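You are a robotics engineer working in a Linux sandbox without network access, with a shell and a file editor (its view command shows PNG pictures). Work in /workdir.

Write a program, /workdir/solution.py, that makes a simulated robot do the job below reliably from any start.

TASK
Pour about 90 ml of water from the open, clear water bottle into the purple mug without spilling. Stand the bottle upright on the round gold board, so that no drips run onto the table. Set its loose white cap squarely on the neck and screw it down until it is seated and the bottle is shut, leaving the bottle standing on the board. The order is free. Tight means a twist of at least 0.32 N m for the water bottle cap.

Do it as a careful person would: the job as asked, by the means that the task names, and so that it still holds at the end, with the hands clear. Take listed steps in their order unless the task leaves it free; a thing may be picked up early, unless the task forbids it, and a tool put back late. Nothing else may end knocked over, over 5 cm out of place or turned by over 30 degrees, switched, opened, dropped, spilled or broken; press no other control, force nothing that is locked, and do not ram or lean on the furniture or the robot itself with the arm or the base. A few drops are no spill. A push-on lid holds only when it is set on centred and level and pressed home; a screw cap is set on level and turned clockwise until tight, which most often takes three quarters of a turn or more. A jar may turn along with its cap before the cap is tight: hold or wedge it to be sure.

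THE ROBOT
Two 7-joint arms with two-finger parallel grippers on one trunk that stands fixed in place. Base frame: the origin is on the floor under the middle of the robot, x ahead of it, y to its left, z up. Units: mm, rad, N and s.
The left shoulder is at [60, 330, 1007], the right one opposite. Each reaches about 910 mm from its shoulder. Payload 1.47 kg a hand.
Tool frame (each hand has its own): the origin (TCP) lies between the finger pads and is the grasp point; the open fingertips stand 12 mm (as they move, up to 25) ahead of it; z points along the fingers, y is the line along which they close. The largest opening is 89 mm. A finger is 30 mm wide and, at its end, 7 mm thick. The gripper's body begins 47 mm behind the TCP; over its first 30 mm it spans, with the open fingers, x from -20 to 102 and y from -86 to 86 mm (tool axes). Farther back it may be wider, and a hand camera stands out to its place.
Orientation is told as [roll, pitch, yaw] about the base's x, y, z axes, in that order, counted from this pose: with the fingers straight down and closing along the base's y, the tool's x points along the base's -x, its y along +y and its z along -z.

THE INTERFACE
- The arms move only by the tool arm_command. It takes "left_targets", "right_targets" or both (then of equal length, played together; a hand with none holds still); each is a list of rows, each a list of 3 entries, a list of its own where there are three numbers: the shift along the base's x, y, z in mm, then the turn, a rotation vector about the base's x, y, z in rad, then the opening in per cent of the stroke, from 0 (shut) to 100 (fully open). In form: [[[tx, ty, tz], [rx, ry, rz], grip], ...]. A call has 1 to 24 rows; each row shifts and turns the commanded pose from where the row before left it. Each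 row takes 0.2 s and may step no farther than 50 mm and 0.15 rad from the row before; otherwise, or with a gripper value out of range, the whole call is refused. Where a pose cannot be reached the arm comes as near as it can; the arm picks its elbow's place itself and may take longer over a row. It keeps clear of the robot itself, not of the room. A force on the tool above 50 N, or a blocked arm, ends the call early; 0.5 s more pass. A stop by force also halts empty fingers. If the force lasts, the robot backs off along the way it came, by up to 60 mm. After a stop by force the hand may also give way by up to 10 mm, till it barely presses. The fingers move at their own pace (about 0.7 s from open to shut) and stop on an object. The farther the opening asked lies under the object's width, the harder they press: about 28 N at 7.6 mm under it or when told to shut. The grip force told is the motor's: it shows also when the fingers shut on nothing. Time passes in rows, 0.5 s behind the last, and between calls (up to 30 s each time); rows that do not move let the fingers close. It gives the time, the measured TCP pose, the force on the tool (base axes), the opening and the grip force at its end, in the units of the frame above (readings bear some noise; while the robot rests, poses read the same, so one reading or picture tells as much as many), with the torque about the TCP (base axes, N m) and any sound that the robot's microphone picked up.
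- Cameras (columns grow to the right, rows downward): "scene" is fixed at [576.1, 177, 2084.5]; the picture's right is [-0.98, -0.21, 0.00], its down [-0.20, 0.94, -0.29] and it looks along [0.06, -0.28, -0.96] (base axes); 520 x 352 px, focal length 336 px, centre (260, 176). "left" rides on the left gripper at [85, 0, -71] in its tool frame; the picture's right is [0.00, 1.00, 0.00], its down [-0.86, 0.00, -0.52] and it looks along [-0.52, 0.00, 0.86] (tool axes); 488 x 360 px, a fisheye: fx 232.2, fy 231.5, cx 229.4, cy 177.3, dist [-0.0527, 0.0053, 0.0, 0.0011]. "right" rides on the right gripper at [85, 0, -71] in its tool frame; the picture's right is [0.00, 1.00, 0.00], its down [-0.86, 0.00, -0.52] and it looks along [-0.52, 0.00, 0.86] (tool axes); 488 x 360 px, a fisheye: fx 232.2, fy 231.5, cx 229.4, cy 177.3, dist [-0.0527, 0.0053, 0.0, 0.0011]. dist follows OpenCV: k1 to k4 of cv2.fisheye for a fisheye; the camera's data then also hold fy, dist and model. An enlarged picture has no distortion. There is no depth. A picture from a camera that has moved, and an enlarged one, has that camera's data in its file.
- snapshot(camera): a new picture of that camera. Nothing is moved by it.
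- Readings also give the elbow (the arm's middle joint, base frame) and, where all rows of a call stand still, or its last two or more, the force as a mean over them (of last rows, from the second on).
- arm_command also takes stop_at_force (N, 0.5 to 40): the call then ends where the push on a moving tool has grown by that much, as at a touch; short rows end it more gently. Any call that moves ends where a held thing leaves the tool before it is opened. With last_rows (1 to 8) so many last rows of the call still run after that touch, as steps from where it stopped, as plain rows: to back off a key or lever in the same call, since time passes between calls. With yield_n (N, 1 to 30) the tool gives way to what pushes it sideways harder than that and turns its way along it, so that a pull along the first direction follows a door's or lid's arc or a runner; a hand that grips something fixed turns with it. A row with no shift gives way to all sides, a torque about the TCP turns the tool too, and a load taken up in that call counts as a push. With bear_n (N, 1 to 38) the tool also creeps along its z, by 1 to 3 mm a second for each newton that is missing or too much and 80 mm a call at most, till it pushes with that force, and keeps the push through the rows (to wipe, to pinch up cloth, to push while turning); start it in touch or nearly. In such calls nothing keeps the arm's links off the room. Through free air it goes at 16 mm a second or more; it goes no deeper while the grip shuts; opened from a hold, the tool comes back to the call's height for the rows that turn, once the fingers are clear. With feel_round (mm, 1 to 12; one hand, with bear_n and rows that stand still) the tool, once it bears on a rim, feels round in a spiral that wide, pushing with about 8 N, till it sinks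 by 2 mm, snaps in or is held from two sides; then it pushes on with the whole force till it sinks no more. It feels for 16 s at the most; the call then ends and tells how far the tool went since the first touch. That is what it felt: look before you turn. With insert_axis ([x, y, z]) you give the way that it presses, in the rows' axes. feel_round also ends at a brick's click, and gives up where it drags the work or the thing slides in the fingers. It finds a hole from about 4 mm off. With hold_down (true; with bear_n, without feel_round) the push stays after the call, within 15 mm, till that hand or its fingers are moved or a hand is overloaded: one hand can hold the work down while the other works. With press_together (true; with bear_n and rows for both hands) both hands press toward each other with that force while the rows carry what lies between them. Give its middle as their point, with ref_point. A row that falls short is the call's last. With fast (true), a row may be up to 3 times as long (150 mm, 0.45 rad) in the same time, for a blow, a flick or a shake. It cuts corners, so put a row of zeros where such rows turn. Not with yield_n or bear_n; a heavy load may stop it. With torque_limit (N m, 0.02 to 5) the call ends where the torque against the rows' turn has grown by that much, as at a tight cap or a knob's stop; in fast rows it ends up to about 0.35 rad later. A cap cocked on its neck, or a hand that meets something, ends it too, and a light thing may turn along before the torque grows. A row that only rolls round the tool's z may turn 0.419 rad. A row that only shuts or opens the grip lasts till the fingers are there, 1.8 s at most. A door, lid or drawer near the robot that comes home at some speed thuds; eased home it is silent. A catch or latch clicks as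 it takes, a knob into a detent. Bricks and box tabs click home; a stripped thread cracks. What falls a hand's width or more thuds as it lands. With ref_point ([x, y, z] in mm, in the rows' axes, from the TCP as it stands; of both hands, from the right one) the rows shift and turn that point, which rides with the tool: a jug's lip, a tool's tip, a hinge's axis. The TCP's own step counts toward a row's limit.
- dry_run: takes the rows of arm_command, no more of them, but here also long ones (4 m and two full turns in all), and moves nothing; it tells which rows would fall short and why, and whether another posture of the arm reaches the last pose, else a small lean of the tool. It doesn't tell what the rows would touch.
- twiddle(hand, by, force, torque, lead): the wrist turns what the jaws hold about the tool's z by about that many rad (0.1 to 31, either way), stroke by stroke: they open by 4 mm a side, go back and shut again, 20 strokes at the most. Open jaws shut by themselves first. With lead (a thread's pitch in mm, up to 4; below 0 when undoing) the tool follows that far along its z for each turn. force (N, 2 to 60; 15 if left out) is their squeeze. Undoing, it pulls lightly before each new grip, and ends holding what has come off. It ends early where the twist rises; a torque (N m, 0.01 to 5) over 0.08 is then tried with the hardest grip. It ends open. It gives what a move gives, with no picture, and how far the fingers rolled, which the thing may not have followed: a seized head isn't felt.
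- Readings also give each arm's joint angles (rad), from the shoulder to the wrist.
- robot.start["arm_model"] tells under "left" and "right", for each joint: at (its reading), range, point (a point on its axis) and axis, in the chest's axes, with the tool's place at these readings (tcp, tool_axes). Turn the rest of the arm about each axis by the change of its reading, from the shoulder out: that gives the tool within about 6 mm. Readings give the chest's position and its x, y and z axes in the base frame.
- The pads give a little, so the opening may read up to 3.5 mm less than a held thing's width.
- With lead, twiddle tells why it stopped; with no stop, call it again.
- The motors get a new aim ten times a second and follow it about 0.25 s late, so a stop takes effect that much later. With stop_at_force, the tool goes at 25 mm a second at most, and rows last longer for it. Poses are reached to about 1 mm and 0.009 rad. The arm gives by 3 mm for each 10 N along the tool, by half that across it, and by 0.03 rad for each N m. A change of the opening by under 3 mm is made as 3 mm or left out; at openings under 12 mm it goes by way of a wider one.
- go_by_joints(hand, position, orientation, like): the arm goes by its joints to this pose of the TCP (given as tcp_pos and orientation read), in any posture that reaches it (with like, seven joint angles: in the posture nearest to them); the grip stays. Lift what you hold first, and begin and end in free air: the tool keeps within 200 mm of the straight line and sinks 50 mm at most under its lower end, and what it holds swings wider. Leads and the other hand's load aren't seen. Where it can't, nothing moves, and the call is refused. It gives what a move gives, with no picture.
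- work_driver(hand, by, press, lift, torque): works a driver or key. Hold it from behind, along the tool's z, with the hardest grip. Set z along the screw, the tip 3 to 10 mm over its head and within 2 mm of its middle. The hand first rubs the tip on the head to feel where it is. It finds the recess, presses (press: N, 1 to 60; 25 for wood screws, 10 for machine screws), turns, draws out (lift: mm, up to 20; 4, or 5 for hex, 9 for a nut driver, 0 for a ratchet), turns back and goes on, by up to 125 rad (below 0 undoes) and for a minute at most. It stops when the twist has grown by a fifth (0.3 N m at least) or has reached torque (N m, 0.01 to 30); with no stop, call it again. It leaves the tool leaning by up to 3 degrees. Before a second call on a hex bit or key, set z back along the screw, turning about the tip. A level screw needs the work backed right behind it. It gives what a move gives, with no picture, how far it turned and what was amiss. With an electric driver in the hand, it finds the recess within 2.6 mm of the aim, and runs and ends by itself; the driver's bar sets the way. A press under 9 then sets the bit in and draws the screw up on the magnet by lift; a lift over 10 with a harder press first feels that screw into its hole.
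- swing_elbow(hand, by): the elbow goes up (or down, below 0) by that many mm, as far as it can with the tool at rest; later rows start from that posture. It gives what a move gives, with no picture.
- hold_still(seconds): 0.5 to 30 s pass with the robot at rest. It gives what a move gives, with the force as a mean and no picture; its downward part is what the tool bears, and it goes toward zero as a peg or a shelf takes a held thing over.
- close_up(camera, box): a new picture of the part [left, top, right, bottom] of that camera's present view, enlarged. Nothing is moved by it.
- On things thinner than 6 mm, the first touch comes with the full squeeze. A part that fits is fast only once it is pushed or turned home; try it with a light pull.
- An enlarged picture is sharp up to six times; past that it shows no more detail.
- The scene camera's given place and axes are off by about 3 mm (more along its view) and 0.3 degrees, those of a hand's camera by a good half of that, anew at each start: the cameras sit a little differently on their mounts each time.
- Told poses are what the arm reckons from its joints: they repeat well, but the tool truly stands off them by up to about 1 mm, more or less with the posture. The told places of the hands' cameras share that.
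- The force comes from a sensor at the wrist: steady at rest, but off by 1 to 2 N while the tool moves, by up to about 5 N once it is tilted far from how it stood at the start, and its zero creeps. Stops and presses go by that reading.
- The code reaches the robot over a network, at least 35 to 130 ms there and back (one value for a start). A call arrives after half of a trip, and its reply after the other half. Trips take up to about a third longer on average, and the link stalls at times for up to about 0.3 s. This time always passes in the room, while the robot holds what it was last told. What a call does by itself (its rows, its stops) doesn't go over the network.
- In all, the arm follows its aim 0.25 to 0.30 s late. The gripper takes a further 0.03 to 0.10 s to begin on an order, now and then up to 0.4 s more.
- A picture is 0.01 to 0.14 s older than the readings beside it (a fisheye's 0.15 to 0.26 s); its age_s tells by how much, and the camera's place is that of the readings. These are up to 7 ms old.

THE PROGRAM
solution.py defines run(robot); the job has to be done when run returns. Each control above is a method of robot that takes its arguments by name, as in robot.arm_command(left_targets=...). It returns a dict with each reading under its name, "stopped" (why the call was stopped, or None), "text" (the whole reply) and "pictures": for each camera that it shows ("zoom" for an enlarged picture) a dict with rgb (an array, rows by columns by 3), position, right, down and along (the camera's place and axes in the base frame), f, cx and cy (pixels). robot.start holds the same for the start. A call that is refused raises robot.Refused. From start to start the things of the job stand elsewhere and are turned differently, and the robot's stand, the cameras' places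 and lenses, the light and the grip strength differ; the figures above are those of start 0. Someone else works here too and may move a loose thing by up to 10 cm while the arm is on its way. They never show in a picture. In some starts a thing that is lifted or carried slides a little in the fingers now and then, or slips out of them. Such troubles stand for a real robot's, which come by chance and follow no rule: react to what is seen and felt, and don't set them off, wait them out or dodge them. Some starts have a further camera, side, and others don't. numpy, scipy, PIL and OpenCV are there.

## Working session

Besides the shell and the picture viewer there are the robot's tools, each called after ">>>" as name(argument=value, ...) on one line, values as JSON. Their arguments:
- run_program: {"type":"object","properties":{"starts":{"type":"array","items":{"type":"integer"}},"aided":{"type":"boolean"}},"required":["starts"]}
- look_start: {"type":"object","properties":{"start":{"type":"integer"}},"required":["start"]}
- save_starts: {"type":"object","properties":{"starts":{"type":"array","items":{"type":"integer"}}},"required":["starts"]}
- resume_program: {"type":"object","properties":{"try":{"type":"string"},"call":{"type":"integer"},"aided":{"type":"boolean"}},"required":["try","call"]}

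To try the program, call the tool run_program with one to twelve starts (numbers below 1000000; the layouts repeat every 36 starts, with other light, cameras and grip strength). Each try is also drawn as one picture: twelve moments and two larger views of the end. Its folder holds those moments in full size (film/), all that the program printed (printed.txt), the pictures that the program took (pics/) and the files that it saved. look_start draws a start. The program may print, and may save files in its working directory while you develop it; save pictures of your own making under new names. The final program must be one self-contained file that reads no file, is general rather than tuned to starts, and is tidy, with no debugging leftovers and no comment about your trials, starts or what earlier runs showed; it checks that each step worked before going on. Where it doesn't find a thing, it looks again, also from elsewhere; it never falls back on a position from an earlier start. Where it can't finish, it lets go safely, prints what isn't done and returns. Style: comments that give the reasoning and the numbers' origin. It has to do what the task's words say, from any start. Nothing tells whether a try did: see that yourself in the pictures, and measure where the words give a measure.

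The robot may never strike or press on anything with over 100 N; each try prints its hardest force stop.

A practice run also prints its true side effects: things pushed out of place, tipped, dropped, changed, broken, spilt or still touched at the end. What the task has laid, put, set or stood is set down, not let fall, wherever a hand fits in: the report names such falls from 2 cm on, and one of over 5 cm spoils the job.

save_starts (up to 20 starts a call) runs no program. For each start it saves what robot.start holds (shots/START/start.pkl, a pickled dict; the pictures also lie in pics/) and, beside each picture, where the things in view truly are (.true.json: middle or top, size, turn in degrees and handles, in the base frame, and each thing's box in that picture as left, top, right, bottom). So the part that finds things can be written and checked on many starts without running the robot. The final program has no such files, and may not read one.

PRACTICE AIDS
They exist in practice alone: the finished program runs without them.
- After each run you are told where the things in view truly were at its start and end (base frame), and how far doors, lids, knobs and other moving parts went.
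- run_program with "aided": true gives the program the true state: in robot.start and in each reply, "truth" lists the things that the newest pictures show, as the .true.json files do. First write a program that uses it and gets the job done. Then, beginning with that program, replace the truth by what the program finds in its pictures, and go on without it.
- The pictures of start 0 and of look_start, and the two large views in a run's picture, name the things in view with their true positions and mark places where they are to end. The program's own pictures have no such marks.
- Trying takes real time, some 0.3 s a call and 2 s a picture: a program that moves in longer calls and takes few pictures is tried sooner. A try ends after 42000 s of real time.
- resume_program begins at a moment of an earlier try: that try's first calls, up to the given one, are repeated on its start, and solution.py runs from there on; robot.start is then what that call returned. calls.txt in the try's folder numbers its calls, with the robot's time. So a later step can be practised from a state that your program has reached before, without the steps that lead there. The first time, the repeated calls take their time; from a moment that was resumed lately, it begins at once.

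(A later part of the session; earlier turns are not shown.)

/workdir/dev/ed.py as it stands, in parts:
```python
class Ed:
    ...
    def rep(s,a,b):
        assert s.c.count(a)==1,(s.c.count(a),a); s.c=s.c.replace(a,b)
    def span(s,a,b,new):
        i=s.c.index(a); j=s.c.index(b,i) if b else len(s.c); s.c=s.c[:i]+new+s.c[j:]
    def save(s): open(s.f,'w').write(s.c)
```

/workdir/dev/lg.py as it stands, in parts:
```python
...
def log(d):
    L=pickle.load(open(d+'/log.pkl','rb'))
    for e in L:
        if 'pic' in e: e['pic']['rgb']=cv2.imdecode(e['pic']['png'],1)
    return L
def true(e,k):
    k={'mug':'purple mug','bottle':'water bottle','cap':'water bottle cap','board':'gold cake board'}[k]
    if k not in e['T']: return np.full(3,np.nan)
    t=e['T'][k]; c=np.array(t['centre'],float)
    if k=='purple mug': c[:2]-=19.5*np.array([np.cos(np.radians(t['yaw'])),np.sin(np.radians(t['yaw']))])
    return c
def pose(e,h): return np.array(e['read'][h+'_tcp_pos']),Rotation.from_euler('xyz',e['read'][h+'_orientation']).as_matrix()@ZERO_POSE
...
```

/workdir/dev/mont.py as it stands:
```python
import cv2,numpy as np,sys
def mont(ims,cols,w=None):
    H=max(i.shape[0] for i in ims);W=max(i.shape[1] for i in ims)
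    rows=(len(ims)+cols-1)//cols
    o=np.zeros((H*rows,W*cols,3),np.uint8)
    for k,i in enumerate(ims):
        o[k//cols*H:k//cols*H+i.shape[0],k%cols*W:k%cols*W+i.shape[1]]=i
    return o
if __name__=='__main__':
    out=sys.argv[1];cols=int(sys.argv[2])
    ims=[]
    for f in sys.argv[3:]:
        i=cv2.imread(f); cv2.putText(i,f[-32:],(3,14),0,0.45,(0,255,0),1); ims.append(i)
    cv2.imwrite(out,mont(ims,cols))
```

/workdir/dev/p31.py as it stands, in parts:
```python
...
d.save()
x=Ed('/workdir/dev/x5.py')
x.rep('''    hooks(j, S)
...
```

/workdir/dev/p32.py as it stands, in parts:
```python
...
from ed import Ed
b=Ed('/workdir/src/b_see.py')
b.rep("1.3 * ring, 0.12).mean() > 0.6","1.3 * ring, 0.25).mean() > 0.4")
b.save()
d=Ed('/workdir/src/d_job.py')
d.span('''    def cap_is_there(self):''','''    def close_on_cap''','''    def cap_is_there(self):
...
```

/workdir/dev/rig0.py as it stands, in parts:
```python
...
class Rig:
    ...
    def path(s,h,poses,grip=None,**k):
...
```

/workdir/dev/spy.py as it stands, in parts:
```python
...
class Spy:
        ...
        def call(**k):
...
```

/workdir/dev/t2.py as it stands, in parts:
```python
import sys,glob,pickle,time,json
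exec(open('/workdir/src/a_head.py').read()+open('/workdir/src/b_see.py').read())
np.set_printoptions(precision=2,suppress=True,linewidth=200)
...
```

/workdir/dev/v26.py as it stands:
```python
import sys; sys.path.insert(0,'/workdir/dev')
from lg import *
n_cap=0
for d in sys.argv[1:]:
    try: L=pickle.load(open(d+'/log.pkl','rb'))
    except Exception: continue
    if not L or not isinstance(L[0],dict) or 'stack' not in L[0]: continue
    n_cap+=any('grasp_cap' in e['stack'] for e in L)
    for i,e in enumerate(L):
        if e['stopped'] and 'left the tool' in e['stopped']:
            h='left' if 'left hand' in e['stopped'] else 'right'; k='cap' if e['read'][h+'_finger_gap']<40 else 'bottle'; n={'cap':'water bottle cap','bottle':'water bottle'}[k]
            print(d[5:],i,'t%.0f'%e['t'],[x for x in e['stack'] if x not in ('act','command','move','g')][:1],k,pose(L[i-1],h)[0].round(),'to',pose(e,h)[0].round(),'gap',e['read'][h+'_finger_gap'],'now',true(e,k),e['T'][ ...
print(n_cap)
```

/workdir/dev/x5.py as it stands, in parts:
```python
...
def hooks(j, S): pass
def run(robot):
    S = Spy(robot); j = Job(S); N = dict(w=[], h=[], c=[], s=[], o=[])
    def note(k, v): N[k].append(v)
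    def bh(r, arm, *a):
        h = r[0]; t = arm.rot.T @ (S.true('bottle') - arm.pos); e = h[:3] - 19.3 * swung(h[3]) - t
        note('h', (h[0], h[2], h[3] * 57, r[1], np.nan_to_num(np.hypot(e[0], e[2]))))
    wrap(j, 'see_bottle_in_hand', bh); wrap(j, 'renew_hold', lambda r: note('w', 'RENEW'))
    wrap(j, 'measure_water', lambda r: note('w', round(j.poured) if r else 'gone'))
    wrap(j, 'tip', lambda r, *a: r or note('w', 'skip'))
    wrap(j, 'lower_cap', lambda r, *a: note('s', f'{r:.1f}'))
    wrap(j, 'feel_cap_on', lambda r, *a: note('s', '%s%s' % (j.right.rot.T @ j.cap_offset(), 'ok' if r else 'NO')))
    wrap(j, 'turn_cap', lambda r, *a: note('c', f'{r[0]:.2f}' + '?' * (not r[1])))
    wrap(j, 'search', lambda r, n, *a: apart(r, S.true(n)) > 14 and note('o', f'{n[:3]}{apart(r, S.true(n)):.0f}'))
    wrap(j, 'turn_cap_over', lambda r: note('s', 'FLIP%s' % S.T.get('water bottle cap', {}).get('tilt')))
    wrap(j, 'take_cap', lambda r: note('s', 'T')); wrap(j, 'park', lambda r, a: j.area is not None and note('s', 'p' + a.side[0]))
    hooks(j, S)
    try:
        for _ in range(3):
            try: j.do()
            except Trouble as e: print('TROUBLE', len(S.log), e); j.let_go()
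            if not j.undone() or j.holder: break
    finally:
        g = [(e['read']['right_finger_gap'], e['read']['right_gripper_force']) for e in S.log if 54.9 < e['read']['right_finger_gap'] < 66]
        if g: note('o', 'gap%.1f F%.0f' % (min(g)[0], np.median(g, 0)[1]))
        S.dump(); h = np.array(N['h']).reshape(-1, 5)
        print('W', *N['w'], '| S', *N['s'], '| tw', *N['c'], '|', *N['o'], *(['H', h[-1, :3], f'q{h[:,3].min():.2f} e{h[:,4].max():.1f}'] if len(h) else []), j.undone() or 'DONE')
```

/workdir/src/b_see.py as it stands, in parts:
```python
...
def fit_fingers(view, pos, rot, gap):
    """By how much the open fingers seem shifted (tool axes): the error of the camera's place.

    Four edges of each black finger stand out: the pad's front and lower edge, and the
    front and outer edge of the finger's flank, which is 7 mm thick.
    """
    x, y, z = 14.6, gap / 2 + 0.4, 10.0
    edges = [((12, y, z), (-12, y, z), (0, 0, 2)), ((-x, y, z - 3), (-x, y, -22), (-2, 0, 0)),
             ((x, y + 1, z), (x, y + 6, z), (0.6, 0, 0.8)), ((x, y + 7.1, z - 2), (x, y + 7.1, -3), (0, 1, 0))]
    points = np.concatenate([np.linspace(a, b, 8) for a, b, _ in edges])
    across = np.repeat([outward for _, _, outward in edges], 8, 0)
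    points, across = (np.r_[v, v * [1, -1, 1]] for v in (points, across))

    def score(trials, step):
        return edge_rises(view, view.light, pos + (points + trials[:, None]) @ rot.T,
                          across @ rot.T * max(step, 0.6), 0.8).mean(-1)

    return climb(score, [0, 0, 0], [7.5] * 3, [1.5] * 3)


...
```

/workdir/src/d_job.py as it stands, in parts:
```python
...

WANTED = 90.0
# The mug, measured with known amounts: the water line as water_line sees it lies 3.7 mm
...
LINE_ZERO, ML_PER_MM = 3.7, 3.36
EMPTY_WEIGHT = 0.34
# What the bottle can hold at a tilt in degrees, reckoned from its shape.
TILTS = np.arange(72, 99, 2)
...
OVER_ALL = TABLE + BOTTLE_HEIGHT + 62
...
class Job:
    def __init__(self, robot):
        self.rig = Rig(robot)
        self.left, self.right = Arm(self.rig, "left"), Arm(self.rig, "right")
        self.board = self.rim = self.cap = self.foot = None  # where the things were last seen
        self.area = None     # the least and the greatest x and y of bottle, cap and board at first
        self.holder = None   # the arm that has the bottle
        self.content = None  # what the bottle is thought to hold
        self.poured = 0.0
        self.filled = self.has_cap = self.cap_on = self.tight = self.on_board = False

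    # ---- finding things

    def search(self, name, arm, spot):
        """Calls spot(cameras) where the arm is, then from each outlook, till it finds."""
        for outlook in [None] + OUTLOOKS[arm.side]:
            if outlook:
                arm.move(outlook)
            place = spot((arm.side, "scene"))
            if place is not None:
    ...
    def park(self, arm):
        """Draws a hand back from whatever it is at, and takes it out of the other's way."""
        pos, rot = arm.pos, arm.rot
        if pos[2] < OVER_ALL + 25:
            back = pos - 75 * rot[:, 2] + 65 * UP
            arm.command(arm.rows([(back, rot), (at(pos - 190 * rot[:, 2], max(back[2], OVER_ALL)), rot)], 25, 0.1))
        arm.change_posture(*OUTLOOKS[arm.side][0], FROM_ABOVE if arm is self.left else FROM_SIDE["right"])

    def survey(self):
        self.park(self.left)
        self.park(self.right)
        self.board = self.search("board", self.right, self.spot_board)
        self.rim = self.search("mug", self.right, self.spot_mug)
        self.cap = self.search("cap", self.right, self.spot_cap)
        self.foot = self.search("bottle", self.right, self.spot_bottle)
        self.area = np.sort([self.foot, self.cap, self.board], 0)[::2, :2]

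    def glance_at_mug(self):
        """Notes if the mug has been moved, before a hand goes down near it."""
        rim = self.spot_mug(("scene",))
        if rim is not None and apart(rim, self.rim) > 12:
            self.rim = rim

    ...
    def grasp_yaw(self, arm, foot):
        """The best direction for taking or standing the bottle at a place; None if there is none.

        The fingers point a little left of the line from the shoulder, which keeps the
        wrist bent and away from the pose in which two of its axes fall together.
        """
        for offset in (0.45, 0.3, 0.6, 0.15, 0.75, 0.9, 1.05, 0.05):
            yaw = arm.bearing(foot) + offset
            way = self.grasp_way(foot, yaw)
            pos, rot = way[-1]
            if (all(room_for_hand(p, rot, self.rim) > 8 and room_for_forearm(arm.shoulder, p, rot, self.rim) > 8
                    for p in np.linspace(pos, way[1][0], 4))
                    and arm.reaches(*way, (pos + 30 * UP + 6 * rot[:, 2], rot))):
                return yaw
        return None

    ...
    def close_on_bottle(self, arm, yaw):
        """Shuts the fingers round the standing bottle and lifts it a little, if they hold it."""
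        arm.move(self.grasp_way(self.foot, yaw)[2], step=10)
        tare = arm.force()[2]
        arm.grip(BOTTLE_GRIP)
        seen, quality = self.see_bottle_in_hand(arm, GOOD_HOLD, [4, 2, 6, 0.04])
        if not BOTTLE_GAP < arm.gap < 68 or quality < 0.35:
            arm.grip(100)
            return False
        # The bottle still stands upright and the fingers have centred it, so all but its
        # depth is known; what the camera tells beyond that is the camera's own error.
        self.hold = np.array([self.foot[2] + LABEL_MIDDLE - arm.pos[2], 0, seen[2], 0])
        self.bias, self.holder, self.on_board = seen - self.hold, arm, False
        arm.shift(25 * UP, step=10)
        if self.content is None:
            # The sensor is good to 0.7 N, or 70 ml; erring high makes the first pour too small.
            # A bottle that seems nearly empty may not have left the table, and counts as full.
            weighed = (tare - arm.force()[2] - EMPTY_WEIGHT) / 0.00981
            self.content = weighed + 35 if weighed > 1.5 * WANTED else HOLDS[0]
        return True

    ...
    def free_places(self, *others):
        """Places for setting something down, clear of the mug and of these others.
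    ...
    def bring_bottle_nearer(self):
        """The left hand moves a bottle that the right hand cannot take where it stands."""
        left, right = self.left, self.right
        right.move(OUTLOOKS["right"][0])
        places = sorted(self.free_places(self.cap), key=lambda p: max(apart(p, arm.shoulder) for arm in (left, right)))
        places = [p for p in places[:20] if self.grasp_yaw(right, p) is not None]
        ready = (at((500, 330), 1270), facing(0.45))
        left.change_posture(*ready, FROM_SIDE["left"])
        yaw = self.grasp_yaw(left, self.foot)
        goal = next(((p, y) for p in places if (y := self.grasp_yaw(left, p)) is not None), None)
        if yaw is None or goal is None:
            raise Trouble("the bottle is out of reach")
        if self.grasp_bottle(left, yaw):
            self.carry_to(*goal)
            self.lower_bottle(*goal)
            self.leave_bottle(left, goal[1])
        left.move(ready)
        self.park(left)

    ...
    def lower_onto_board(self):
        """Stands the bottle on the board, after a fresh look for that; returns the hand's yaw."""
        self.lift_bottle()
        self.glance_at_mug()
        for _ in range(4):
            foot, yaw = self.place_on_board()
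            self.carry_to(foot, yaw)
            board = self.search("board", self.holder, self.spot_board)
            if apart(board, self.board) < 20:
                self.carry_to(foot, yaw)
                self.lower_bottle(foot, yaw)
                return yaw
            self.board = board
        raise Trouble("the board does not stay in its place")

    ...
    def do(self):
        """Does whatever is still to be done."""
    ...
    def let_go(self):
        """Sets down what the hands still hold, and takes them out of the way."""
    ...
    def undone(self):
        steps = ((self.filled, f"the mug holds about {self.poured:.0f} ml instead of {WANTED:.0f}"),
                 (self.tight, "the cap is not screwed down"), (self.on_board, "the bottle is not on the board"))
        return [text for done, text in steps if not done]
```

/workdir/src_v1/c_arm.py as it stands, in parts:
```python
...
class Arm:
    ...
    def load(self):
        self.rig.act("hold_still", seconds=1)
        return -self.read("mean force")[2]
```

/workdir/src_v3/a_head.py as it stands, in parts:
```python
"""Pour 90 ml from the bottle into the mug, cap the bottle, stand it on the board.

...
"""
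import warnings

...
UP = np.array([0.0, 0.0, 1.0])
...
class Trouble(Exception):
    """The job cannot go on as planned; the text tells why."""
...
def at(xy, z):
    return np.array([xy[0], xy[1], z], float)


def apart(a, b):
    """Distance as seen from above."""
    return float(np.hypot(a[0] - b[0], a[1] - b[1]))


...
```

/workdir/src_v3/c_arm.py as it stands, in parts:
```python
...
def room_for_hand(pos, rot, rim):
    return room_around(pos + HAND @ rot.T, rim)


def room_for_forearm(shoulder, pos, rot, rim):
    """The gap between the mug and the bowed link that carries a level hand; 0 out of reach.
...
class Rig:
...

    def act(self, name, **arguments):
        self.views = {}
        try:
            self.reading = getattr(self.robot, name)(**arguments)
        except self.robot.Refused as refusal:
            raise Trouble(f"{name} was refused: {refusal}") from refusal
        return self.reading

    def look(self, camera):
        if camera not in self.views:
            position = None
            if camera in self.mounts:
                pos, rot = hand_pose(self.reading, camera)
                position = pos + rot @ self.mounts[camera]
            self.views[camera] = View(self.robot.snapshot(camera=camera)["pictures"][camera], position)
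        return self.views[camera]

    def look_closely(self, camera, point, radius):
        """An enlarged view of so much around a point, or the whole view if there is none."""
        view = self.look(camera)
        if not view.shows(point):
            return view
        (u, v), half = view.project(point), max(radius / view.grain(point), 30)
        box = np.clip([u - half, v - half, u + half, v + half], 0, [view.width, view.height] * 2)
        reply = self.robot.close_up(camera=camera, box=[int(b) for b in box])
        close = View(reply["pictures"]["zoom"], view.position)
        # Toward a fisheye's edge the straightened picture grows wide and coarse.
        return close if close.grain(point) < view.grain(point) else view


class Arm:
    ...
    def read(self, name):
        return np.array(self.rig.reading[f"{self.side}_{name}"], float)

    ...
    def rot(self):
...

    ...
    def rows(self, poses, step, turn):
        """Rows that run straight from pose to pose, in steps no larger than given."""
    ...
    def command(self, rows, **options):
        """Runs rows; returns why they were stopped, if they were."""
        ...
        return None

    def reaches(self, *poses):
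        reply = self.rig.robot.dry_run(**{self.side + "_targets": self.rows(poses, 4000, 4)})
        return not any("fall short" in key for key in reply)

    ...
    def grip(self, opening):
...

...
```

>>> run_program(starts=[35,29,32,13,15,19,9], aided=true)

```text
start 35: the program ran to its end; ended at 154 s after 106 calls; force stops 0; side effects: water bottle is still touched; picture: runs/026_start35/film.png
truly, at the start (base frame, mm): water bottle middle [613.0, 259.0, 1006.0], turned -52.0 degrees; purple mug middle [696.0, -367.0, 946.0], turned 133.0 degrees; gold cake board middle [802.0, -72.0, 901.0], turned -172.0 degrees; water bottle cap middle [638.0, -168.0, 907.0], turned 0.0 degrees
truly, at the end (base frame, mm): water bottle middle [541.0, -479.0, 1137.0], turned -114.0 degrees; purple mug middle [696.0, -367.0, 946.0], turned 133.0 degrees; gold cake board middle [851.0, -127.0, 901.0], turned -173.0 degrees; water bottle cap middle [617.0, 62.0, 907.0], turned 21.0 degrees; clear cake dome middle [832.0, 372.0, 949.0], turned 0.0 degrees; chocolate cake middle [832.0, 372.0, 934.0], turned 0.0 degrees; black cake base middle [832.0, 372.0, 910.0], turned 0.0 degrees
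truly, parts that move: gas lighter trigger slides from 0 (shut) to 6 (open) mm: -0 at the start, -0 to -0 on the way, -0 at the end
flip at [620.  60. 900.] 0.75
flip at [620.  60. 900.] 0.75
W | S T FLIP180 FLIP0 T | tw | gap59.5 F16 H [15.8  3.4  0.3] q0.72 e1.3 DONE

start 29: the program ran to its end; ended at 195 s after 158 calls; force stops 0; side effects: water bottle is still touched; picture: runs/026_start29/film.png
truly, at the start (base frame, mm): water bottle middle [875.0, 210.0, 1006.0], turned 45.0 degrees; purple mug middle [816.0, -434.0, 946.0], turned 163.0 degrees; gold cake board middle [876.0, -108.0, 901.0], turned 124.0 degrees; water bottle cap middle [638.0, -118.0, 907.0], turned 0.0 degrees
truly, at the end (base frame, mm): water bottle middle [539.0, -479.0, 1135.0], turned -18.0 degrees; purple mug middle [816.0, -434.0, 946.0], turned 163.0 degrees; gold cake board middle [876.0, -108.0, 901.0], turned 124.0 degrees; water bottle cap middle [638.0, 97.0, 907.0], turned 10.0 degrees; clear cake dome middle [832.0, 422.0, 949.0], turned 0.0 degrees; chocolate cake middle [832.0, 422.0, 934.0], turned 0.0 degrees; black cake base middle [832.0, 422.0, 910.0], turned 0.0 degrees
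truly, parts that move: gas lighter trigger slides from 0 (shut) to 6 (open) mm: -0 at the start, -0 to -0 on the way, -0 at the end
flip at [640. 100. 900.] 0.82
flip at [640. 100. 900.] 0.82
W | S pl T FLIP180 FLIP0 T | tw | gap58.5 F15 H [14.4  5.3 -0.1] q0.68 e1.5 DONE

start 32: the program ran to its end; ended at 148 s after 106 calls; force stops 0; side effects: water bottle is still touched; picture: runs/026_start32/film.png
truly, at the start (base frame, mm): water bottle middle [707.0, 108.0, 1006.0], turned -155.0 degrees; purple mug middle [818.0, -364.0, 946.0], turned 151.0 degrees; gold cake board middle [844.0, -150.0, 901.0], turned 2.0 degrees; shaker lid middle [385.0, 730.0, 1093.0], turned 0.0 degrees; shaker cup middle [385.0, 730.0, 1005.0], turned 0.0 degrees; sanitiser spray trigger middle [332.0, 900.0, 1145.0], turned to -0.0 degrees (shut 0.0, open 20.0)
truly, at the end (base frame, mm): water bottle middle [539.0, -479.0, 1136.0], turned 157.0 degrees; purple mug middle [818.0, -364.0, 946.0], turned 151.0 degrees; gold cake board middle [844.0, -150.0, 901.0], turned 2.0 degrees; water bottle cap middle [636.0, 97.0, 907.0], turned 57.0 degrees; clear cake dome middle [832.0, 372.0, 949.0], turned 0.0 degrees; chocolate cake middle [832.0, 372.0, 934.0], turned 0.0 degrees; black cake base middle [832.0, 372.0, 910.0], turned 0.0 degrees
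truly, parts that move: sanitiser spray trigger turns from 0 (shut) to 20 (open) degrees: -0 at the start, -0 to -0 on the way, -0 at the end; gas lighter trigger slides from 0 (shut) to 6 (open) mm: -0 at the start, -0 to -0 on the way, -0 at the end
flip at [640. 100. 900.] 0.82
flip at [640. 100. 900.] 0.82
W | S T FLIP180 FLIP0 T | tw | gap60.1 F16 H [14.5  5.6  0.1] q0.70 e0.3 DONE

start 13: the program ran to its end; ended at 158 s after 107 calls; force stops 0; side effects: water bottle is still touched; picture: runs/026_start13/film.png
truly, at the start (base frame, mm): water bottle middle [535.0, 346.0, 1006.0], turned -109.0 degrees; purple mug middle [842.0, -376.0, 946.0], turned -24.0 degrees; gold cake board middle [677.0, 49.0, 901.0], turned 148.0 degrees; water bottle cap middle [538.0, -168.0, 907.0], turned 0.0 degrees
truly, at the end (base frame, mm): water bottle middle [538.0, -479.0, 1124.0], turned -169.0 degrees; purple mug middle [842.0, -376.0, 946.0], turned -24.0 degrees; gold cake board middle [755.0, -13.0, 901.0], turned 147.0 degrees; water bottle cap middle [539.0, -58.0, 907.0], turned 8.0 degrees
truly, parts that move: gas lighter trigger slides from 0 (shut) to 6 (open) mm: -0 at the start, -0 to -0 on the way, -0 at the end
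flip at [540. -60. 900.] 0.52
flip at [540. -60. 900.] 0.52
W | S T FLIP180 FLIP0 T | tw | gap58.8 F15 H [14.8  5.8 -0.4] q0.73 e0.8 DONE

start 15: the program ran to its end; ended at 144 s after 112 calls; force stops 0; side effects: water bottle is still touched; picture: runs/026_start15/film.png
truly, at the start (base frame, mm): water bottle middle [699.0, 218.0, 1006.0], turned 58.0 degrees; purple mug middle [473.0, -173.0, 946.0], turned 71.0 degrees; gold cake board middle [901.0, -58.0, 901.0], turned -78.0 degrees; water bottle cap middle [538.0, -68.0, 907.0], turned 0.0 degrees
truly, at the end (base frame, mm): water bottle middle [539.0, -481.0, 1136.0], turned 7.0 degrees; purple mug middle [473.0, -173.0, 946.0], turned 71.0 degrees; gold cake board middle [901.0, -58.0, 901.0], turned -78.0 degrees; water bottle cap middle [538.0, 40.0, 907.0], turned -26.0 degrees
truly, parts that move: gas lighter trigger slides from 0 (shut) to 6 (open) mm: -0 at the start, -0 to -0 on the way, -0 at the end
flip at [540.  40. 900.] 0.26
flip at [540.  40. 900.] 0.26
W | S T FLIP179 FLIP0 T | tw | gap58.4 F17 H [16.1  4.6 -0.1] q0.70 e1.0 DONE

start 19: the program ran to its end; ended at 229 s after 197 calls; force stops 0; side effects: water bottle is still touched; picture: runs/026_start19/film.png
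truly, at the start (base frame, mm): water bottle middle [581.0, 421.0, 1006.0], turned 117.0 degrees; purple mug middle [678.0, -242.0, 946.0], turned 11.0 degrees; gold cake board middle [613.0, 132.0, 901.0], turned 127.0 degrees; water bottle cap middle [588.0, -68.0, 907.0], turned 0.0 degrees
truly, at the end (base frame, mm): water bottle middle [540.0, -480.0, 1133.0], turned 29.0 degrees; purple mug middle [678.0, -242.0, 946.0], turned 11.0 degrees; gold cake board middle [614.0, 132.0, 901.0], turned 127.0 degrees; water bottle cap middle [599.0, 57.0, 910.0], turned 5.0 degrees
truly, parts that move: gas lighter trigger slides from 0 (shut) to 6 (open) mm: -0 at the start, -0 to -0 on the way, -0 at the end
TROUBLE 44 the left arm was stopped: stopped in row 5 (left hand): the held thing left the tool; the commanded pose is now the measured one
flip at [600.  60. 903.] 0.74
flip at [600.  60. 903.] 0.74
W | S pl pr pl pl T FLIP180 FLIP0 T | tw | gap59.6 F18 H [14.8  4.9  0.4] q0.47 e1.0 DONE

start 9: the program ran to its end; ended at 145 s after 105 calls; force stops 0; side effects: water bottle is still touched; picture: runs/026_start9/film.png
truly, at the start (base frame, mm): water bottle middle [559.0, 18.0, 1006.0], turned -20.0 degrees; purple mug middle [715.0, -512.0, 946.0], turned -69.0 degrees; gold cake board middle [911.0, -122.0, 901.0], turned -161.0 degrees
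truly, at the end (base frame, mm): water bottle middle [539.0, -480.0, 1125.0], turned -66.0 degrees; purple mug middle [715.0, -512.0, 946.0], turned -69.0 degrees; gold cake board middle [911.0, -122.0, 901.0], turned -161.0 degrees; water bottle cap middle [559.0, -40.0, 907.0], turned 12.0 degrees
flip at [560. -40. 900.] 0.56
flip at [560. -40. 900.] 0.56
W | S T FLIP180 FLIP0 T | tw | gap59.3 F13 H [13.9  4.6  0.1] q0.72 e0.4 DONE
```

```bash
cd /workdir; python3 dev/v26.py runs/025_start* runs/026_start*; python3 - <<'E'
import sys; sys.path.insert(0,'/workdir/dev')
from lg import *
for d in ('runs/024_start19','runs/025_start19','runs/026_start19'):
    L=log(d); print(d)
    k=[i for i,e in enumerate(L) if 'close_on_bottle' in e['stack']][0]
    for i in range(k+1,k+10):
        e=L[i]
        if e['name'] in('arm_command','hold_still'):
            p,R=pose(e,'left'); r=e['read']
            print(' ',i,e['t'],[x for x in e['stack'] if x not in ('act','command','move','g')][:1],p,r['left_finger_gap'],r['left_gripper_force'],'bottle',true(e,'bottle'),e['T']['water bottle']['tilt'],(e['stopped'] or '')[:60])
E
```

```text
025_start29 181 t223 ['turn_cap_over'] cap [623. 209. 928.] to [627. 210. 949.] gap 21.8 now [620. 206. 907.] 180 later [637. 220. 937.] 180
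026_start19 43 t31 ['lift_bottle'] bottle [ 578.  417. 1034.] to [ 578.  417. 1142.] gap 53.2 now [ 591.  427. 1006.] 1 later [ 592.  428. 1006.] 0
17
runs/024_start19
  30 22.4 ['force'] [ 578.3  417.9 1010.7] 88.8 0.0 bottle [ 581.  421. 1006.] 0 
  31 24.2 ['grip'] [ 578.3  418.3 1011. ] 59.1 16.5 bottle [ 582.  421. 1006.] 0 
  33 26.0 ['shift'] [ 577.7  417.5 1035.5] 59.1 16.6 bottle [ 582.  420. 1030.] 0 
  34 27.4 ['force'] [ 577.7  417.4 1035.4] 59.1 15.5 bottle [ 582.  420. 1030.] 0 
  35 28.9 ['lift_bottle'] [ 578.1  417.9 1142.7] 54.3 0.1 bottle [ 590.  423. 1006.] 0 stopped in row 6 (left hand): the held thing left the tool; 
  36 30.1 ['grip'] [ 577.9  417.9 1142.4] 88.8 0.1 bottle [ 589.  423. 1006.] 1 
  37 31.0 ['grip'] [ 577.9  417.9 1142.4] 88.8 0.0 bottle [ 589.  424. 1006.] 1 
  38 33.6 ['park'] [ 422.8  307.9 1207.2] 88.8 0.0 bottle [ 591.  423. 1006.] 1 
runs/025_start19
  38 23.4 ['force'] [ 577.8  418.4 1010. ] 88.8 0.1 bottle [ 581.  421. 1006.] 0 
  39 25.1 ['grip'] [ 577.7  418.4 1010.1] 59.1 18.2 bottle [ 581.  421. 1006.] 0 
  41 27.0 ['shift'] [ 577.8  418.1 1035. ] 59.1 17.5 bottle [ 582.  421. 1031.] 0 
  42 28.4 ['force'] [ 577.8  418.1 1035.2] 59.1 17.6 bottle [ 582.  421. 1031.] 0 
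  43 30.4 ['lift_bottle'] [ 577.8  418.2 1141.1] 59.1 17.8 bottle [ 582.  421. 1137.] 0 
  44 33.5 ['carry_to'] [ 575.4   80.  1140.9] 59.1 17.5 bottle [ 580.   80. 1137.] 1 
  46 39.2 ['touch'] [ 575.5   80.3 1047. ] 59.1 17.5 bottle [ 580.   80. 1043.] 1 
runs/026_start19
  38 24.9 ['force'] [ 578.1  417.7 1010.6] 88.8 0.1 bottle [ 581.  421. 1006.] 0 
  39 26.7 ['grip'] [ 577.6  416.6 1010.4] 59.1 16.3 bottle [ 583.  420. 1006.] 0 
  41 28.5 ['shift'] [ 577.7  417.2 1034.6] 59.1 15.7 bottle [ 583.  421. 1030.] 0 
  42 29.9 ['force'] [ 577.7  417.3 1034.5] 59.1 15.7 bottle [ 583.  421. 1030.] 0 
  43 31.3 ['lift_bottle'] [ 577.7  417.4 1142.1] 53.2 0.2 bottle [ 591.  427. 1006.] 1 stopped in row 5 (left hand): the held thing left the tool; 
  44 32.6 ['grip'] [ 577.7  417.5 1142.5] 88.8 0.1 bottle [ 592.  428. 1006.] 0 
  45 33.4 ['grip'] [ 577.7  417.5 1142.4] 88.8 0.0 bottle [ 592.  428. 1006.] 0 
  46 36.0 ['park'] [ 421.5  307.5 1207.2] 88.8 0.1 bottle [ 592.  428. 1006.] 0 
```

```bash
cd /workdir; python3 - <<'E'
import pickle
L=pickle.load(open('runs/025_start34/log.pkl','rb'))
for k in ('purple mug','water bottle','water bottle cap'): print(L[-1]['T'][k])
E
ls dev; ls runs/025_start34; grep -l "3\.36\|ML_PER" dev/*.py | head; head -c 600 runs/025_start34/calls.txt
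```

```text
{'name': 'purple mug', 'centre': [683.0, -374.0, 946.0], 'size': [115.0, 76.0, 91.0], 'yaw': 102.0, 'tilt': 0, 'foot_top_z': [900.0, 991.0], 'handles': [[673.0, -324.0, 952.0]]}
{'name': 'water bottle', 'centre': [872.0, -65.0, 1009.0], 'size': [65.0, 63.0, 212.0], 'yaw': 169.0, 'tilt': 0, 'foot_top_z': [903.0, 1114.0]}
{'name': 'water bottle cap', 'centre': [872.0, -65.0, 1110.0], 'size': [32.0, 32.0, 14.0], 'yaw': 85.0, 'tilt': 0, 'foot_top_z': [1103.0, 1117.0]}
b.sh
base0.py
e1.py
e2.py
e3.py
e4.py
e5.py
e6.py
e7.py
e8.py
ed.py
k1.py
k2.py
k3.py
lay.py
lg.py
m1.png
m2.png
mk.sh
mont.py
p1.py
p2.py
p3.py
p30.py
p31.py
p32.py
rig0.py
spy.py
t1.py
t2.py
t3.py
t4.py
t5.py
tab.py
u.py
v1.py
v10.py
v11.py
v12.py
v13.py
v14.py
v15.py
v16.py
v17.py
v18.py
v19.py
v2.py
v20.py
v21.py
v22.py
v23.py
v24.py
v25.py
v26.py
v27.py
v3.py
v30.py
v31.py
v32.py
v33.py
v34.py
v35.py
v36.py
v4.py
v5.py
v6.py
v7.py
v8.py
v9.py
w1.py
w10.py
w2.py
w3.py
w4.py
w5.py
w6.py
w7.py
w8.py
w9.py
x1.py
x2.py
x3.py
x4.py
x5.py
x6.py
x7.py
calls.txt
film
film.png
log.pkl
pics
printed.txt
solution.py
dev/w5.py
1 3.2 s go_by_joints
2 6.0 s go_by_joints
3 6.1 s snapshot
4 6.2 s snapshot
5 6.3 s close_up
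6 6.5 s close_up
7 6.7 s close_up
8 6.8 s close_up
9 6.9 s close_up
10 7.1 s close_up
11 7.2 s close_up
12 8.4 s arm_command
13 8.5 s snapshot
14 8.7 s snapshot
15 8.8 s close_up
16 8.9 s close_up
17 9.0 s close_up
18 9.2 s close_up
19 9.3 s close_up
20 9.4 s close_up
21 12.4 s arm_command
22 12.5 s snapshot
23 12.7 s snapshot
24 12.8 s close_up
25 12.9 s close_up
26 13.0 s close_up
27 13.3 s close_up
28 13.4 s dry_run
29 16.0 s arm_command
30 16.1 s snapshot
31 18.5 s arm_command
32 18.6 s snapshot
33
```

```bash
cd /workdir; sed -n 1,75p src/d_job.py >/dev/null; grep -rn "ml" runs/00*/printed.txt runs/01[0-4]*/printed.txt 2>/dev/null | cut -c1-200 | head -30; ls runs | head -60 | tr '\n' ' '
```

```text
003_start0 004_start0 005_start0 006_start0 007_start0 008_start0 009_start101 009_start102 009_start103 009_start104 009_start105 009_start106 009_start107 009_start108 009_start109 009_start110 009_start111 009_start113 010_start0 011_start0 011_start109 011_start36 012_start1 012_start2 012_start36 012_start4 013_start0 013_start1 013_start2 013_start35 014_start0 014_start1 014_start19 014_start2 014_start23 014_start25 014_start29 014_start35 014_start4 014_start5 015_start15 015_start23 015_start25 015_start31 015_start5 015_start7 016_start31 017_start0 017_start15 017_start19 017_start3 017_start31 017_start6 017_start7 017_start8 018_start15 018_start25 018_start3 018_start31 018_start7 
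```

```bash
cd /workdir; cat dev/w5.py | head -40; for f in dev/w6.py dev/w7.py dev/w8.py dev/w9.py dev/w10.py; do echo "== $f"; head -25 $f | cut -c1-220; done
```

```text
import sys; sys.path.insert(0,'/workdir/dev')
from lg import *
V0={0:210,1:227,2:219,4:214,35:281}
G=lambda t: np.interp(t,TILTS-1.9,STAYS)
rem={1:154,2:109,4:128}
for run,ss in (('012',(1,2,4)),('013',(0,1,2,35))):
  for s in ss:
    L=log(f'runs/{run}_start{s}'); m=mount(pickle.load(open(f'shots/{s}/start.pkl','rb')),'right'); tilt=None; prev=0; o=''
    for i,e in enumerate(L):
        if e['name']=='hold_still' and 'tip' in e['stack']: tilt=np.degrees(np.arccos(pose(e,'right')[1][2,0])); tt=e['T']['water bottle'].get('tilt')
        if e['name']=='close_up' and 'water_in_mug' in e['stack'] and tilt:
            v=view(e,'right',m); rim,q=fit_rim(v,true(e,'mug'),9); h=water_line(v,rim); p=max(0,((h or 0)-3.7)*3.36)
            o+=f' | {tilt:.2f} h {h} a {p-prev:.0f} e {V0[s]-p-G(tilt):.0f}/{15*(p-prev)**.3:.0f}'; prev=p
    print(run,s,o,V0[s]-rem[s] if run=='012' else '')
== dev/w6.py
import sys; sys.path.insert(0,'/workdir/dev')
from lg import *
res=[]
for d in sorted(glob.glob('runs/01[34]_start*')):
    s=int(d.split('start')[1]); L=log(d); st=pickle.load(open(f'shots/{s}/start.pkl','rb'))
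    for e in L:
        if e['name']=='snapshot' and e['stack'][1]=='grasp_bottle':
            h=e['args']['camera']; v=view(e,h,mount(st,h)); B=true(e,'bottle'); near=unit(at(v.position-B,0)); a0=np.arctan2(near[1],near[0]); row=[]
            for (c,w) in ((0,.35),(.8,.2),(-.8,.2),(np.pi,.35),(np.pi-.8,.2),(np.pi+.8,.2)):
                for h0,sg in ((104.5,1),(109,-1),(141.1,1),(145.5,-1)):
                    hs=h0+np.arange(-5,5,.1); P=at(B,900)+32.5*circle(20,a0+c-w,a0+c+w)[None]+hs[:,None,None]*UP
                    o=np.nanmean(v.sample(v.orange,P),1); dd=sg*(o[14:]-o[:-14]); row.append(hs[7+np.argmax(dd)]-h0)
            res.append(row); print(s,h[0],np.array(row)[[2,3,6,7,10,11,12,13,14,15,16,17,18,19]], e['T']['water bottle']['yaw'])
r=np.array(res); print(np.median(r,0).reshape(6,4)); print(np.std(r,0).reshape(6,4))
== dev/w7.py
import sys; sys.path.insert(0,'/workdir/dev')
import lg
from lg import *
items=[]
for d in sorted(glob.glob('runs/01[34]_start*')):
    s=int(d.split('start')[1]); L=log(d); st=pickle.load(open(f'shots/{s}/start.pkl','rb')); ms={h:mount(st,h) for h in ('left','right')}
    for e in L:
        if e['name']=='snapshot' and e['stack'][1]=='grasp_bottle':
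            h=e['args']['camera']; v=view(e,h,ms[h]); B=true(e,'bottle'); p,R=pose(e,h); fl=e['T']['water bottle']['foot_top_z'][0]
            items.append((s,v,p,R,np.r_[R.T@(at(B,fl+125)-p),0],e['read'][h+'_finger_gap']))
print([i[-1] for i in items])
for sq in ((32.5,32.5),(33.3,30.5),(33.3,29.5),(34,30.5),(34,29.5),(33.3,28.5),(32.5,29.5),(34,28.5)):
    lg.SQUEEZED=sq; er=[]; t0=time.time()
    for s,v,p,R,t,g in items:
        h,q=fit_held(v,p,R,[0,0,-4,0],[5,2.5,10,.05]); er.append(np.r_[(h-t)*[1,1,1,57],q*10, h[2]+86.5*h[3]-t[2]])
    print(sq,np.mean(er,0),np.std(er,0),round((time.time()-t0)/len(items),2))
== dev/w8.py
import sys; sys.path.insert(0,'/workdir/dev')
from lg import *
ims=[]
for s in (7,8,15,3):
    L=log(f'runs/017_start{s}'); st=pickle.load(open(f'shots/{s}/start.pkl','rb')); m=mount(st,'right'); o=[]; sel=[]
    for i,e in enumerate(L):
        if e['name']=='snapshot' and 'see_bottle_in_hand' in e['stack'] and e['args']['camera']=='right':
            p,R=pose(e,'right'); h,q=fit_held_bottle(view(e,'right',m),p,R,e['read']['right_finger_gap'],[5,0,-6,0],[16,2,12,.2]); t=R.T@(true(e,'bottle')-p)+[19.3,0,0]
            print(s,i,e['t'],e['stack'][4][:8],t[[0,2]],'tilt',e['T']['water bottle']['tilt'],'fit',(h*[1,1,1,57])[[0,2,3]],round(q,2),e['read']['right_finger_gap']); sel.append(i)
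    ims+= [bgr(L[i],f'{s} {i}') for i in (sel[0],sel[-3],sel[-1])]
cv2.imwrite('dev/m1.png',mont(ims,3))
== dev/w9.py
import sys; sys.path.insert(0,'/workdir/dev')
from lg import *
ims=[]
for s in (5,7,23,25,31):
    L=log(f'runs/015_start{s}'); o=''; sel=[]
    for i,e in enumerate(L):
        if e['name']=='close_up' and 'see_cap_in_hand' in e['stack']:
            p,R=pose(e,'left'); t=R.T@(true(e,'cap')-p); o+=f" {i}:{t[[0,2]]}t{e['T']['water bottle cap']['tilt']}"; sel.append(i)
    print(s,o)
    if s==31: ims+=[cv2.resize(bgr(L[i],f'{s} {i}'),(360,360)) for i in sel[:5]]
L=log('runs/015_start15')
ims+=[cv2.resize(bgr(e,str(i)),(360,360)) for i,e in enumerate(L) if 'pic' in e and i>53][:3]
L=log('runs/013_start2')
e=[e for e in L if e['name']=='snapshot' and 'bottle_is_there' in e['stack']]
ims+=[cv2.resize(bgr(x)[60:330,100:370],(360,360),interpolation=cv2.INTER_CUBIC) for x in e[:2]]
cv2.imwrite('dev/m1.png',mont(ims,5))
== dev/w10.py
import sys; sys.path.insert(0,'/workdir/dev')
from lg import *
good=[];bad=[]
for d in sorted(glob.glob('runs/01[2345]_start*'))+sorted(glob.glob('runs/009_start*')):
    if not os.path.exists(d+'/log.pkl'): continue
    L=log(d)
    for i,e in enumerate(L):
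        if e['name']=='close_up' and ({'cap_is_there','spot_cap'}&set(e['stack'])):
            v=View(e['pic']); C=true(L[-1] if np.isnan(true(e,'cap')[0]) and d[5:8] in('009','014') else e,'cap')
            if np.isnan(C[0]): continue
            a=v.axes[2]; g=v.position+a*(914-v.position[2])/a[2]
            c,q=fit_cap(v,g,24); (good if apart(c,C)<8 else bad).append((round(q,2),d[5:],i,e['args']['camera'],round(apart(g,C))))
print(len(good),sorted(good)[:8]); print(len(bad),sorted(bad)[::-1][:8])
```

```bash
cd /workdir; cat > dev/p33.py <<'E'
import sys; sys.path.insert(0,'/workdir/dev')
from ed import Ed
a=Ed('/workdir/src/a_head.py')
a.span('"""Pour 90','import warnings','''"""Pour 90 ml from the bottle into the mug, cap the bottle, and stand it on the board.

The right hand holds the bottle from the side. It pours in a few goes, and its camera
reads the mug's water line after each. It then holds the bottle against the twist while
the left hand feels the cap onto the neck and screws it down. Things are found by matching
their round edges in the pictures, and are looked at again just before they are touched.

Units: mm, rad, N, s, ml. A match's quality runs from 0 to 1 and is about the share of
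the expected outline that shows; the limits on it are lower where much of that is hidden.
"""
''')
a.save()
c=Ed('/workdir/src/c_arm.py')
c.span('''    def act(self, name''','''    def look(self''','''    def call(self, name, **arguments):
        try:
            return getattr(self.robot, name)(**arguments)
        except self.robot.Refused as refusal:
            raise Trouble(f"{name} was refused: {refusal}") from refusal

    def act(self, name, **arguments):
        """A call that moves the robot or lets time pass, after which old pictures are void."""
        self.views = {}
        self.reading = self.call(name, **arguments)
        return self.reading

''')
c.rep('self.robot.snapshot(camera=camera)','self.call("snapshot", camera=camera)')
c.rep('self.robot.close_up(camera=camera, ','self.call("close_up", camera=camera, ')
c.rep('self.rig.robot.dry_run(**','self.rig.call("dry_run", **')
c.save()
d=Ed('/workdir/src/d_job.py')
d.span('WANTED = 90.0','EMPTY_WEIGHT','''WANTED, ABOUT = 90.0, 15.0
# The mug, gauged with weighed amounts: its water line, as water_line sees it, lies 3.7 mm
# high for none and rises 1 mm for each 3.36 ml.
LINE_ZERO, ML_PER_MM = 3.7, 3.36
''')
d.rep('EMPTY_WEIGHT = 0.34\n','EMPTY_WEIGHT, ML_WEIGHT = 0.34, 0.00981  # of the bare bottle, and of one ml\n')
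d.rep('EMPTY_WEIGHT) / 0.00981','EMPTY_WEIGHT) / ML_WEIGHT')
d.span('''        self.board = self.rim = self.cap = self.foot = None''','''    # ---- finding things''','''        # Where the things were last seen, and the corners of the area that they spanned at first.
        self.board = self.rim = self.cap = self.foot = self.area = None
        # The arm that has the bottle, how the bottle sits in it, and its camera's error in that.
        self.holder = self.hold = self.bias = None
        # The cap's top in the left tool frame, and that hand's yaw and lean as it took it.
        self.cap_hold = self.cap_yaw = self.cap_lean = None
        self.seat = None  # from the bottle's mouth to the top of the cap set on it
        self.content, self.poured = None, 0.0  # what the bottle and the mug are thought to hold
        self.upside_down = self.has_cap = False
        self.filled = self.cap_on = self.tight = self.on_board = False

''')
d.span('''    def survey(self):''','''    def glance_at_mug''','''    def search_with_both(self, name, spot):
        try:
            return self.search(name, self.right, spot)
        except Trouble:
            self.park(self.right)
            place = self.search(name, self.left, spot)
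            self.park(self.left)
            return place

    def survey(self):
        self.park(self.left)
        self.park(self.right)
        self.board = self.search_with_both("board", self.spot_board)
        self.rim = self.search_with_both("mug", self.spot_mug)
        self.cap = self.search_with_both("cap", self.spot_cap)
        self.foot = self.search_with_both("bottle", self.spot_bottle)
        self.area = np.sort([self.foot, self.cap, self.board], 0)[::2, :2]

''')
d.rep('''        steps = ((self.filled, f"the mug holds about {self.poured:.0f} ml instead of {WANTED:.0f}"),
                 (self.tight, "the cap is not screwed down"), (self.on_board, "the bottle is not on the board"))
''','''        steps = ((abs(self.poured - WANTED) < ABOUT, f"the mug holds {self.poured:.0f} ml, not {WANTED:.0f}"),
                 (self.tight, "the cap is not screwed down"),
                 (self.on_board, "the bottle does not stand on the board"))
''')
d.save()
open('/workdir/src/e_run.py','w').write('''

def run(robot):
    job = Job(robot)
    # After a trouble everything is set down, and what is left is begun with a fresh grip.
    for _ in range(4):
        try:
            job.do()
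            break
        except Trouble as trouble:
            print(f"Trouble: {trouble}.")
            job.let_go()
        if job.holder or not job.undone():
            break
    if job.undone():
        print("Not done: " + "; ".join(job.undone()) + ".")
    else:
        print(f"Done: about {job.poured:.0f} ml are in the mug, and the shut bottle is on the board.")
''')
x=Ed('/workdir/dev/x5.py')
x.rep('''        for _ in range(3):
            try: j.do()
''','''        for _ in range(4):
            try: j.do(); break
''')
x.save()
E
python3 dev/p33.py; cat src/a_head.py src/b_see.py src/c_arm.py src/d_job.py src/e_run.py > /tmp/final.py; python3 -m pyflakes /tmp/final.py 2>&1 | head; awk 'length>110{print FILENAME": "FNR": "length}' /tmp/final.py; wc /tmp/final.py
python3 - <<'E'
import re,ast
s=open('/tmp/final.py').read(); t=ast.parse(s)
names=[n.name for n in ast.walk(t) if isinstance(n,(ast.FunctionDef,ast.ClassDef))]+[x.id for n in t.body if isinstance(n,ast.Assign) for x in ast.walk(n.targets[0]) if isinstance(x,ast.Name)]
print([n for n in names if len(re.findall(r'\b'+n+r'\b',s))<2])
print([i+1 for i,l in enumerate(s.split('\n')) if re.search(r'\b(start|starts|trial|try|tries|run|runs)\b',l) and ('#' in l or '"""' in l)])
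E
```

```text
python3.13: No module named pyflakes
/tmp/final.py: 283: 111
/tmp/final.py: 656: 115
/tmp/final.py: 705: 112
/tmp/final.py: 838: 119
 1368  7900 62343 /tmp/final.py
[]
[473, 1249]
```

```bash
cd /workdir; for n in 283 656 705 838; do sed -n ${n}p /tmp/final.py; done; cat > dev/p34.py <<'E'
import sys; sys.path.insert(0,'/workdir/dev')
from ed import Ed
b=Ed('/workdir/src/b_see.py')
b.rep('''    edges = [((12, y, z), (-12, y, z), (0, 0, 2)), ((-x, y, z - 3), (-x, y, -22), (-2, 0, 0)),
             ((x, y + 1, z), (x, y + 6, z), (0.6, 0, 0.8)), ((x, y + 7.1, z - 2), (x, y + 7.1, -3), (0, 1, 0))]
''','''    edges = [((12, y, z), (-12, y, z), (0, 0, 2)),  # from, to, outward
             ((-x, y, z - 3), (-x, y, -22), (-2, 0, 0)),
             ((x, y + 1, z), (x, y + 6, z), (0.6, 0, 0.8)),
             ((x, y + 7.1, z - 2), (x, y + 7.1, -3), (0, 1, 0))]
''')
b.save()
d=Ed('/workdir/src/d_job.py')
d.rep('''            arm.command(arm.rows([(back, rot), (at(pos - 190 * rot[:, 2], max(back[2], OVER_ALL)), rot)], 25, 0.1))
''','''            away = at(pos - 190 * rot[:, 2], max(back[2], OVER_ALL))
            arm.command(arm.rows([(back, rot), (away, rot)], 25, 0.1))
''')
d.rep('''            if (all(room_for_hand(p, rot, self.rim) > 8 and room_for_forearm(arm.shoulder, p, rot, self.rim) > 8
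                    for p in np.linspace(pos, way[1][0], 4))
                    and arm.reaches(*way, (pos + 30 * UP + 6 * rot[:, 2], rot))):
''','''            room = min(min(room_for_hand(p, rot, self.rim), room_for_forearm(arm.shoulder, p, rot, self.rim))
                       for p in np.linspace(pos, way[1][0], 4))
            if room > 8 and arm.reaches(*way, (pos + 30 * UP + 6 * rot[:, 2], rot)):
''')
d.rep('''        places = sorted(self.free_places(self.cap), key=lambda p: max(apart(p, arm.shoulder) for arm in (left, right)))
''','''        places = self.free_places(self.cap)
        places.sort(key=lambda p: max(apart(p, left.shoulder), apart(p, right.shoulder)))
''')
d.save()
E
python3 dev/p34.py; dev/b.sh dev/x5.py
```

```text
             ((x, y + 1, z), (x, y + 6, z), (0.6, 0, 0.8)), ((x, y + 7.1, z - 2), (x, y + 7.1, -3), (0, 1, 0))]
            arm.command(arm.rows([(back, rot), (at(pos - 190 * rot[:, 2], max(back[2], OVER_ALL)), rot)], 25, 0.1))
            if (all(room_for_hand(p, rot, self.rim) > 8 and room_for_forearm(arm.shoulder, p, rot, self.rim) > 8
        places = sorted(self.free_places(self.cap), key=lambda p: max(apart(p, arm.shoulder) for arm in (left, right)))
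```

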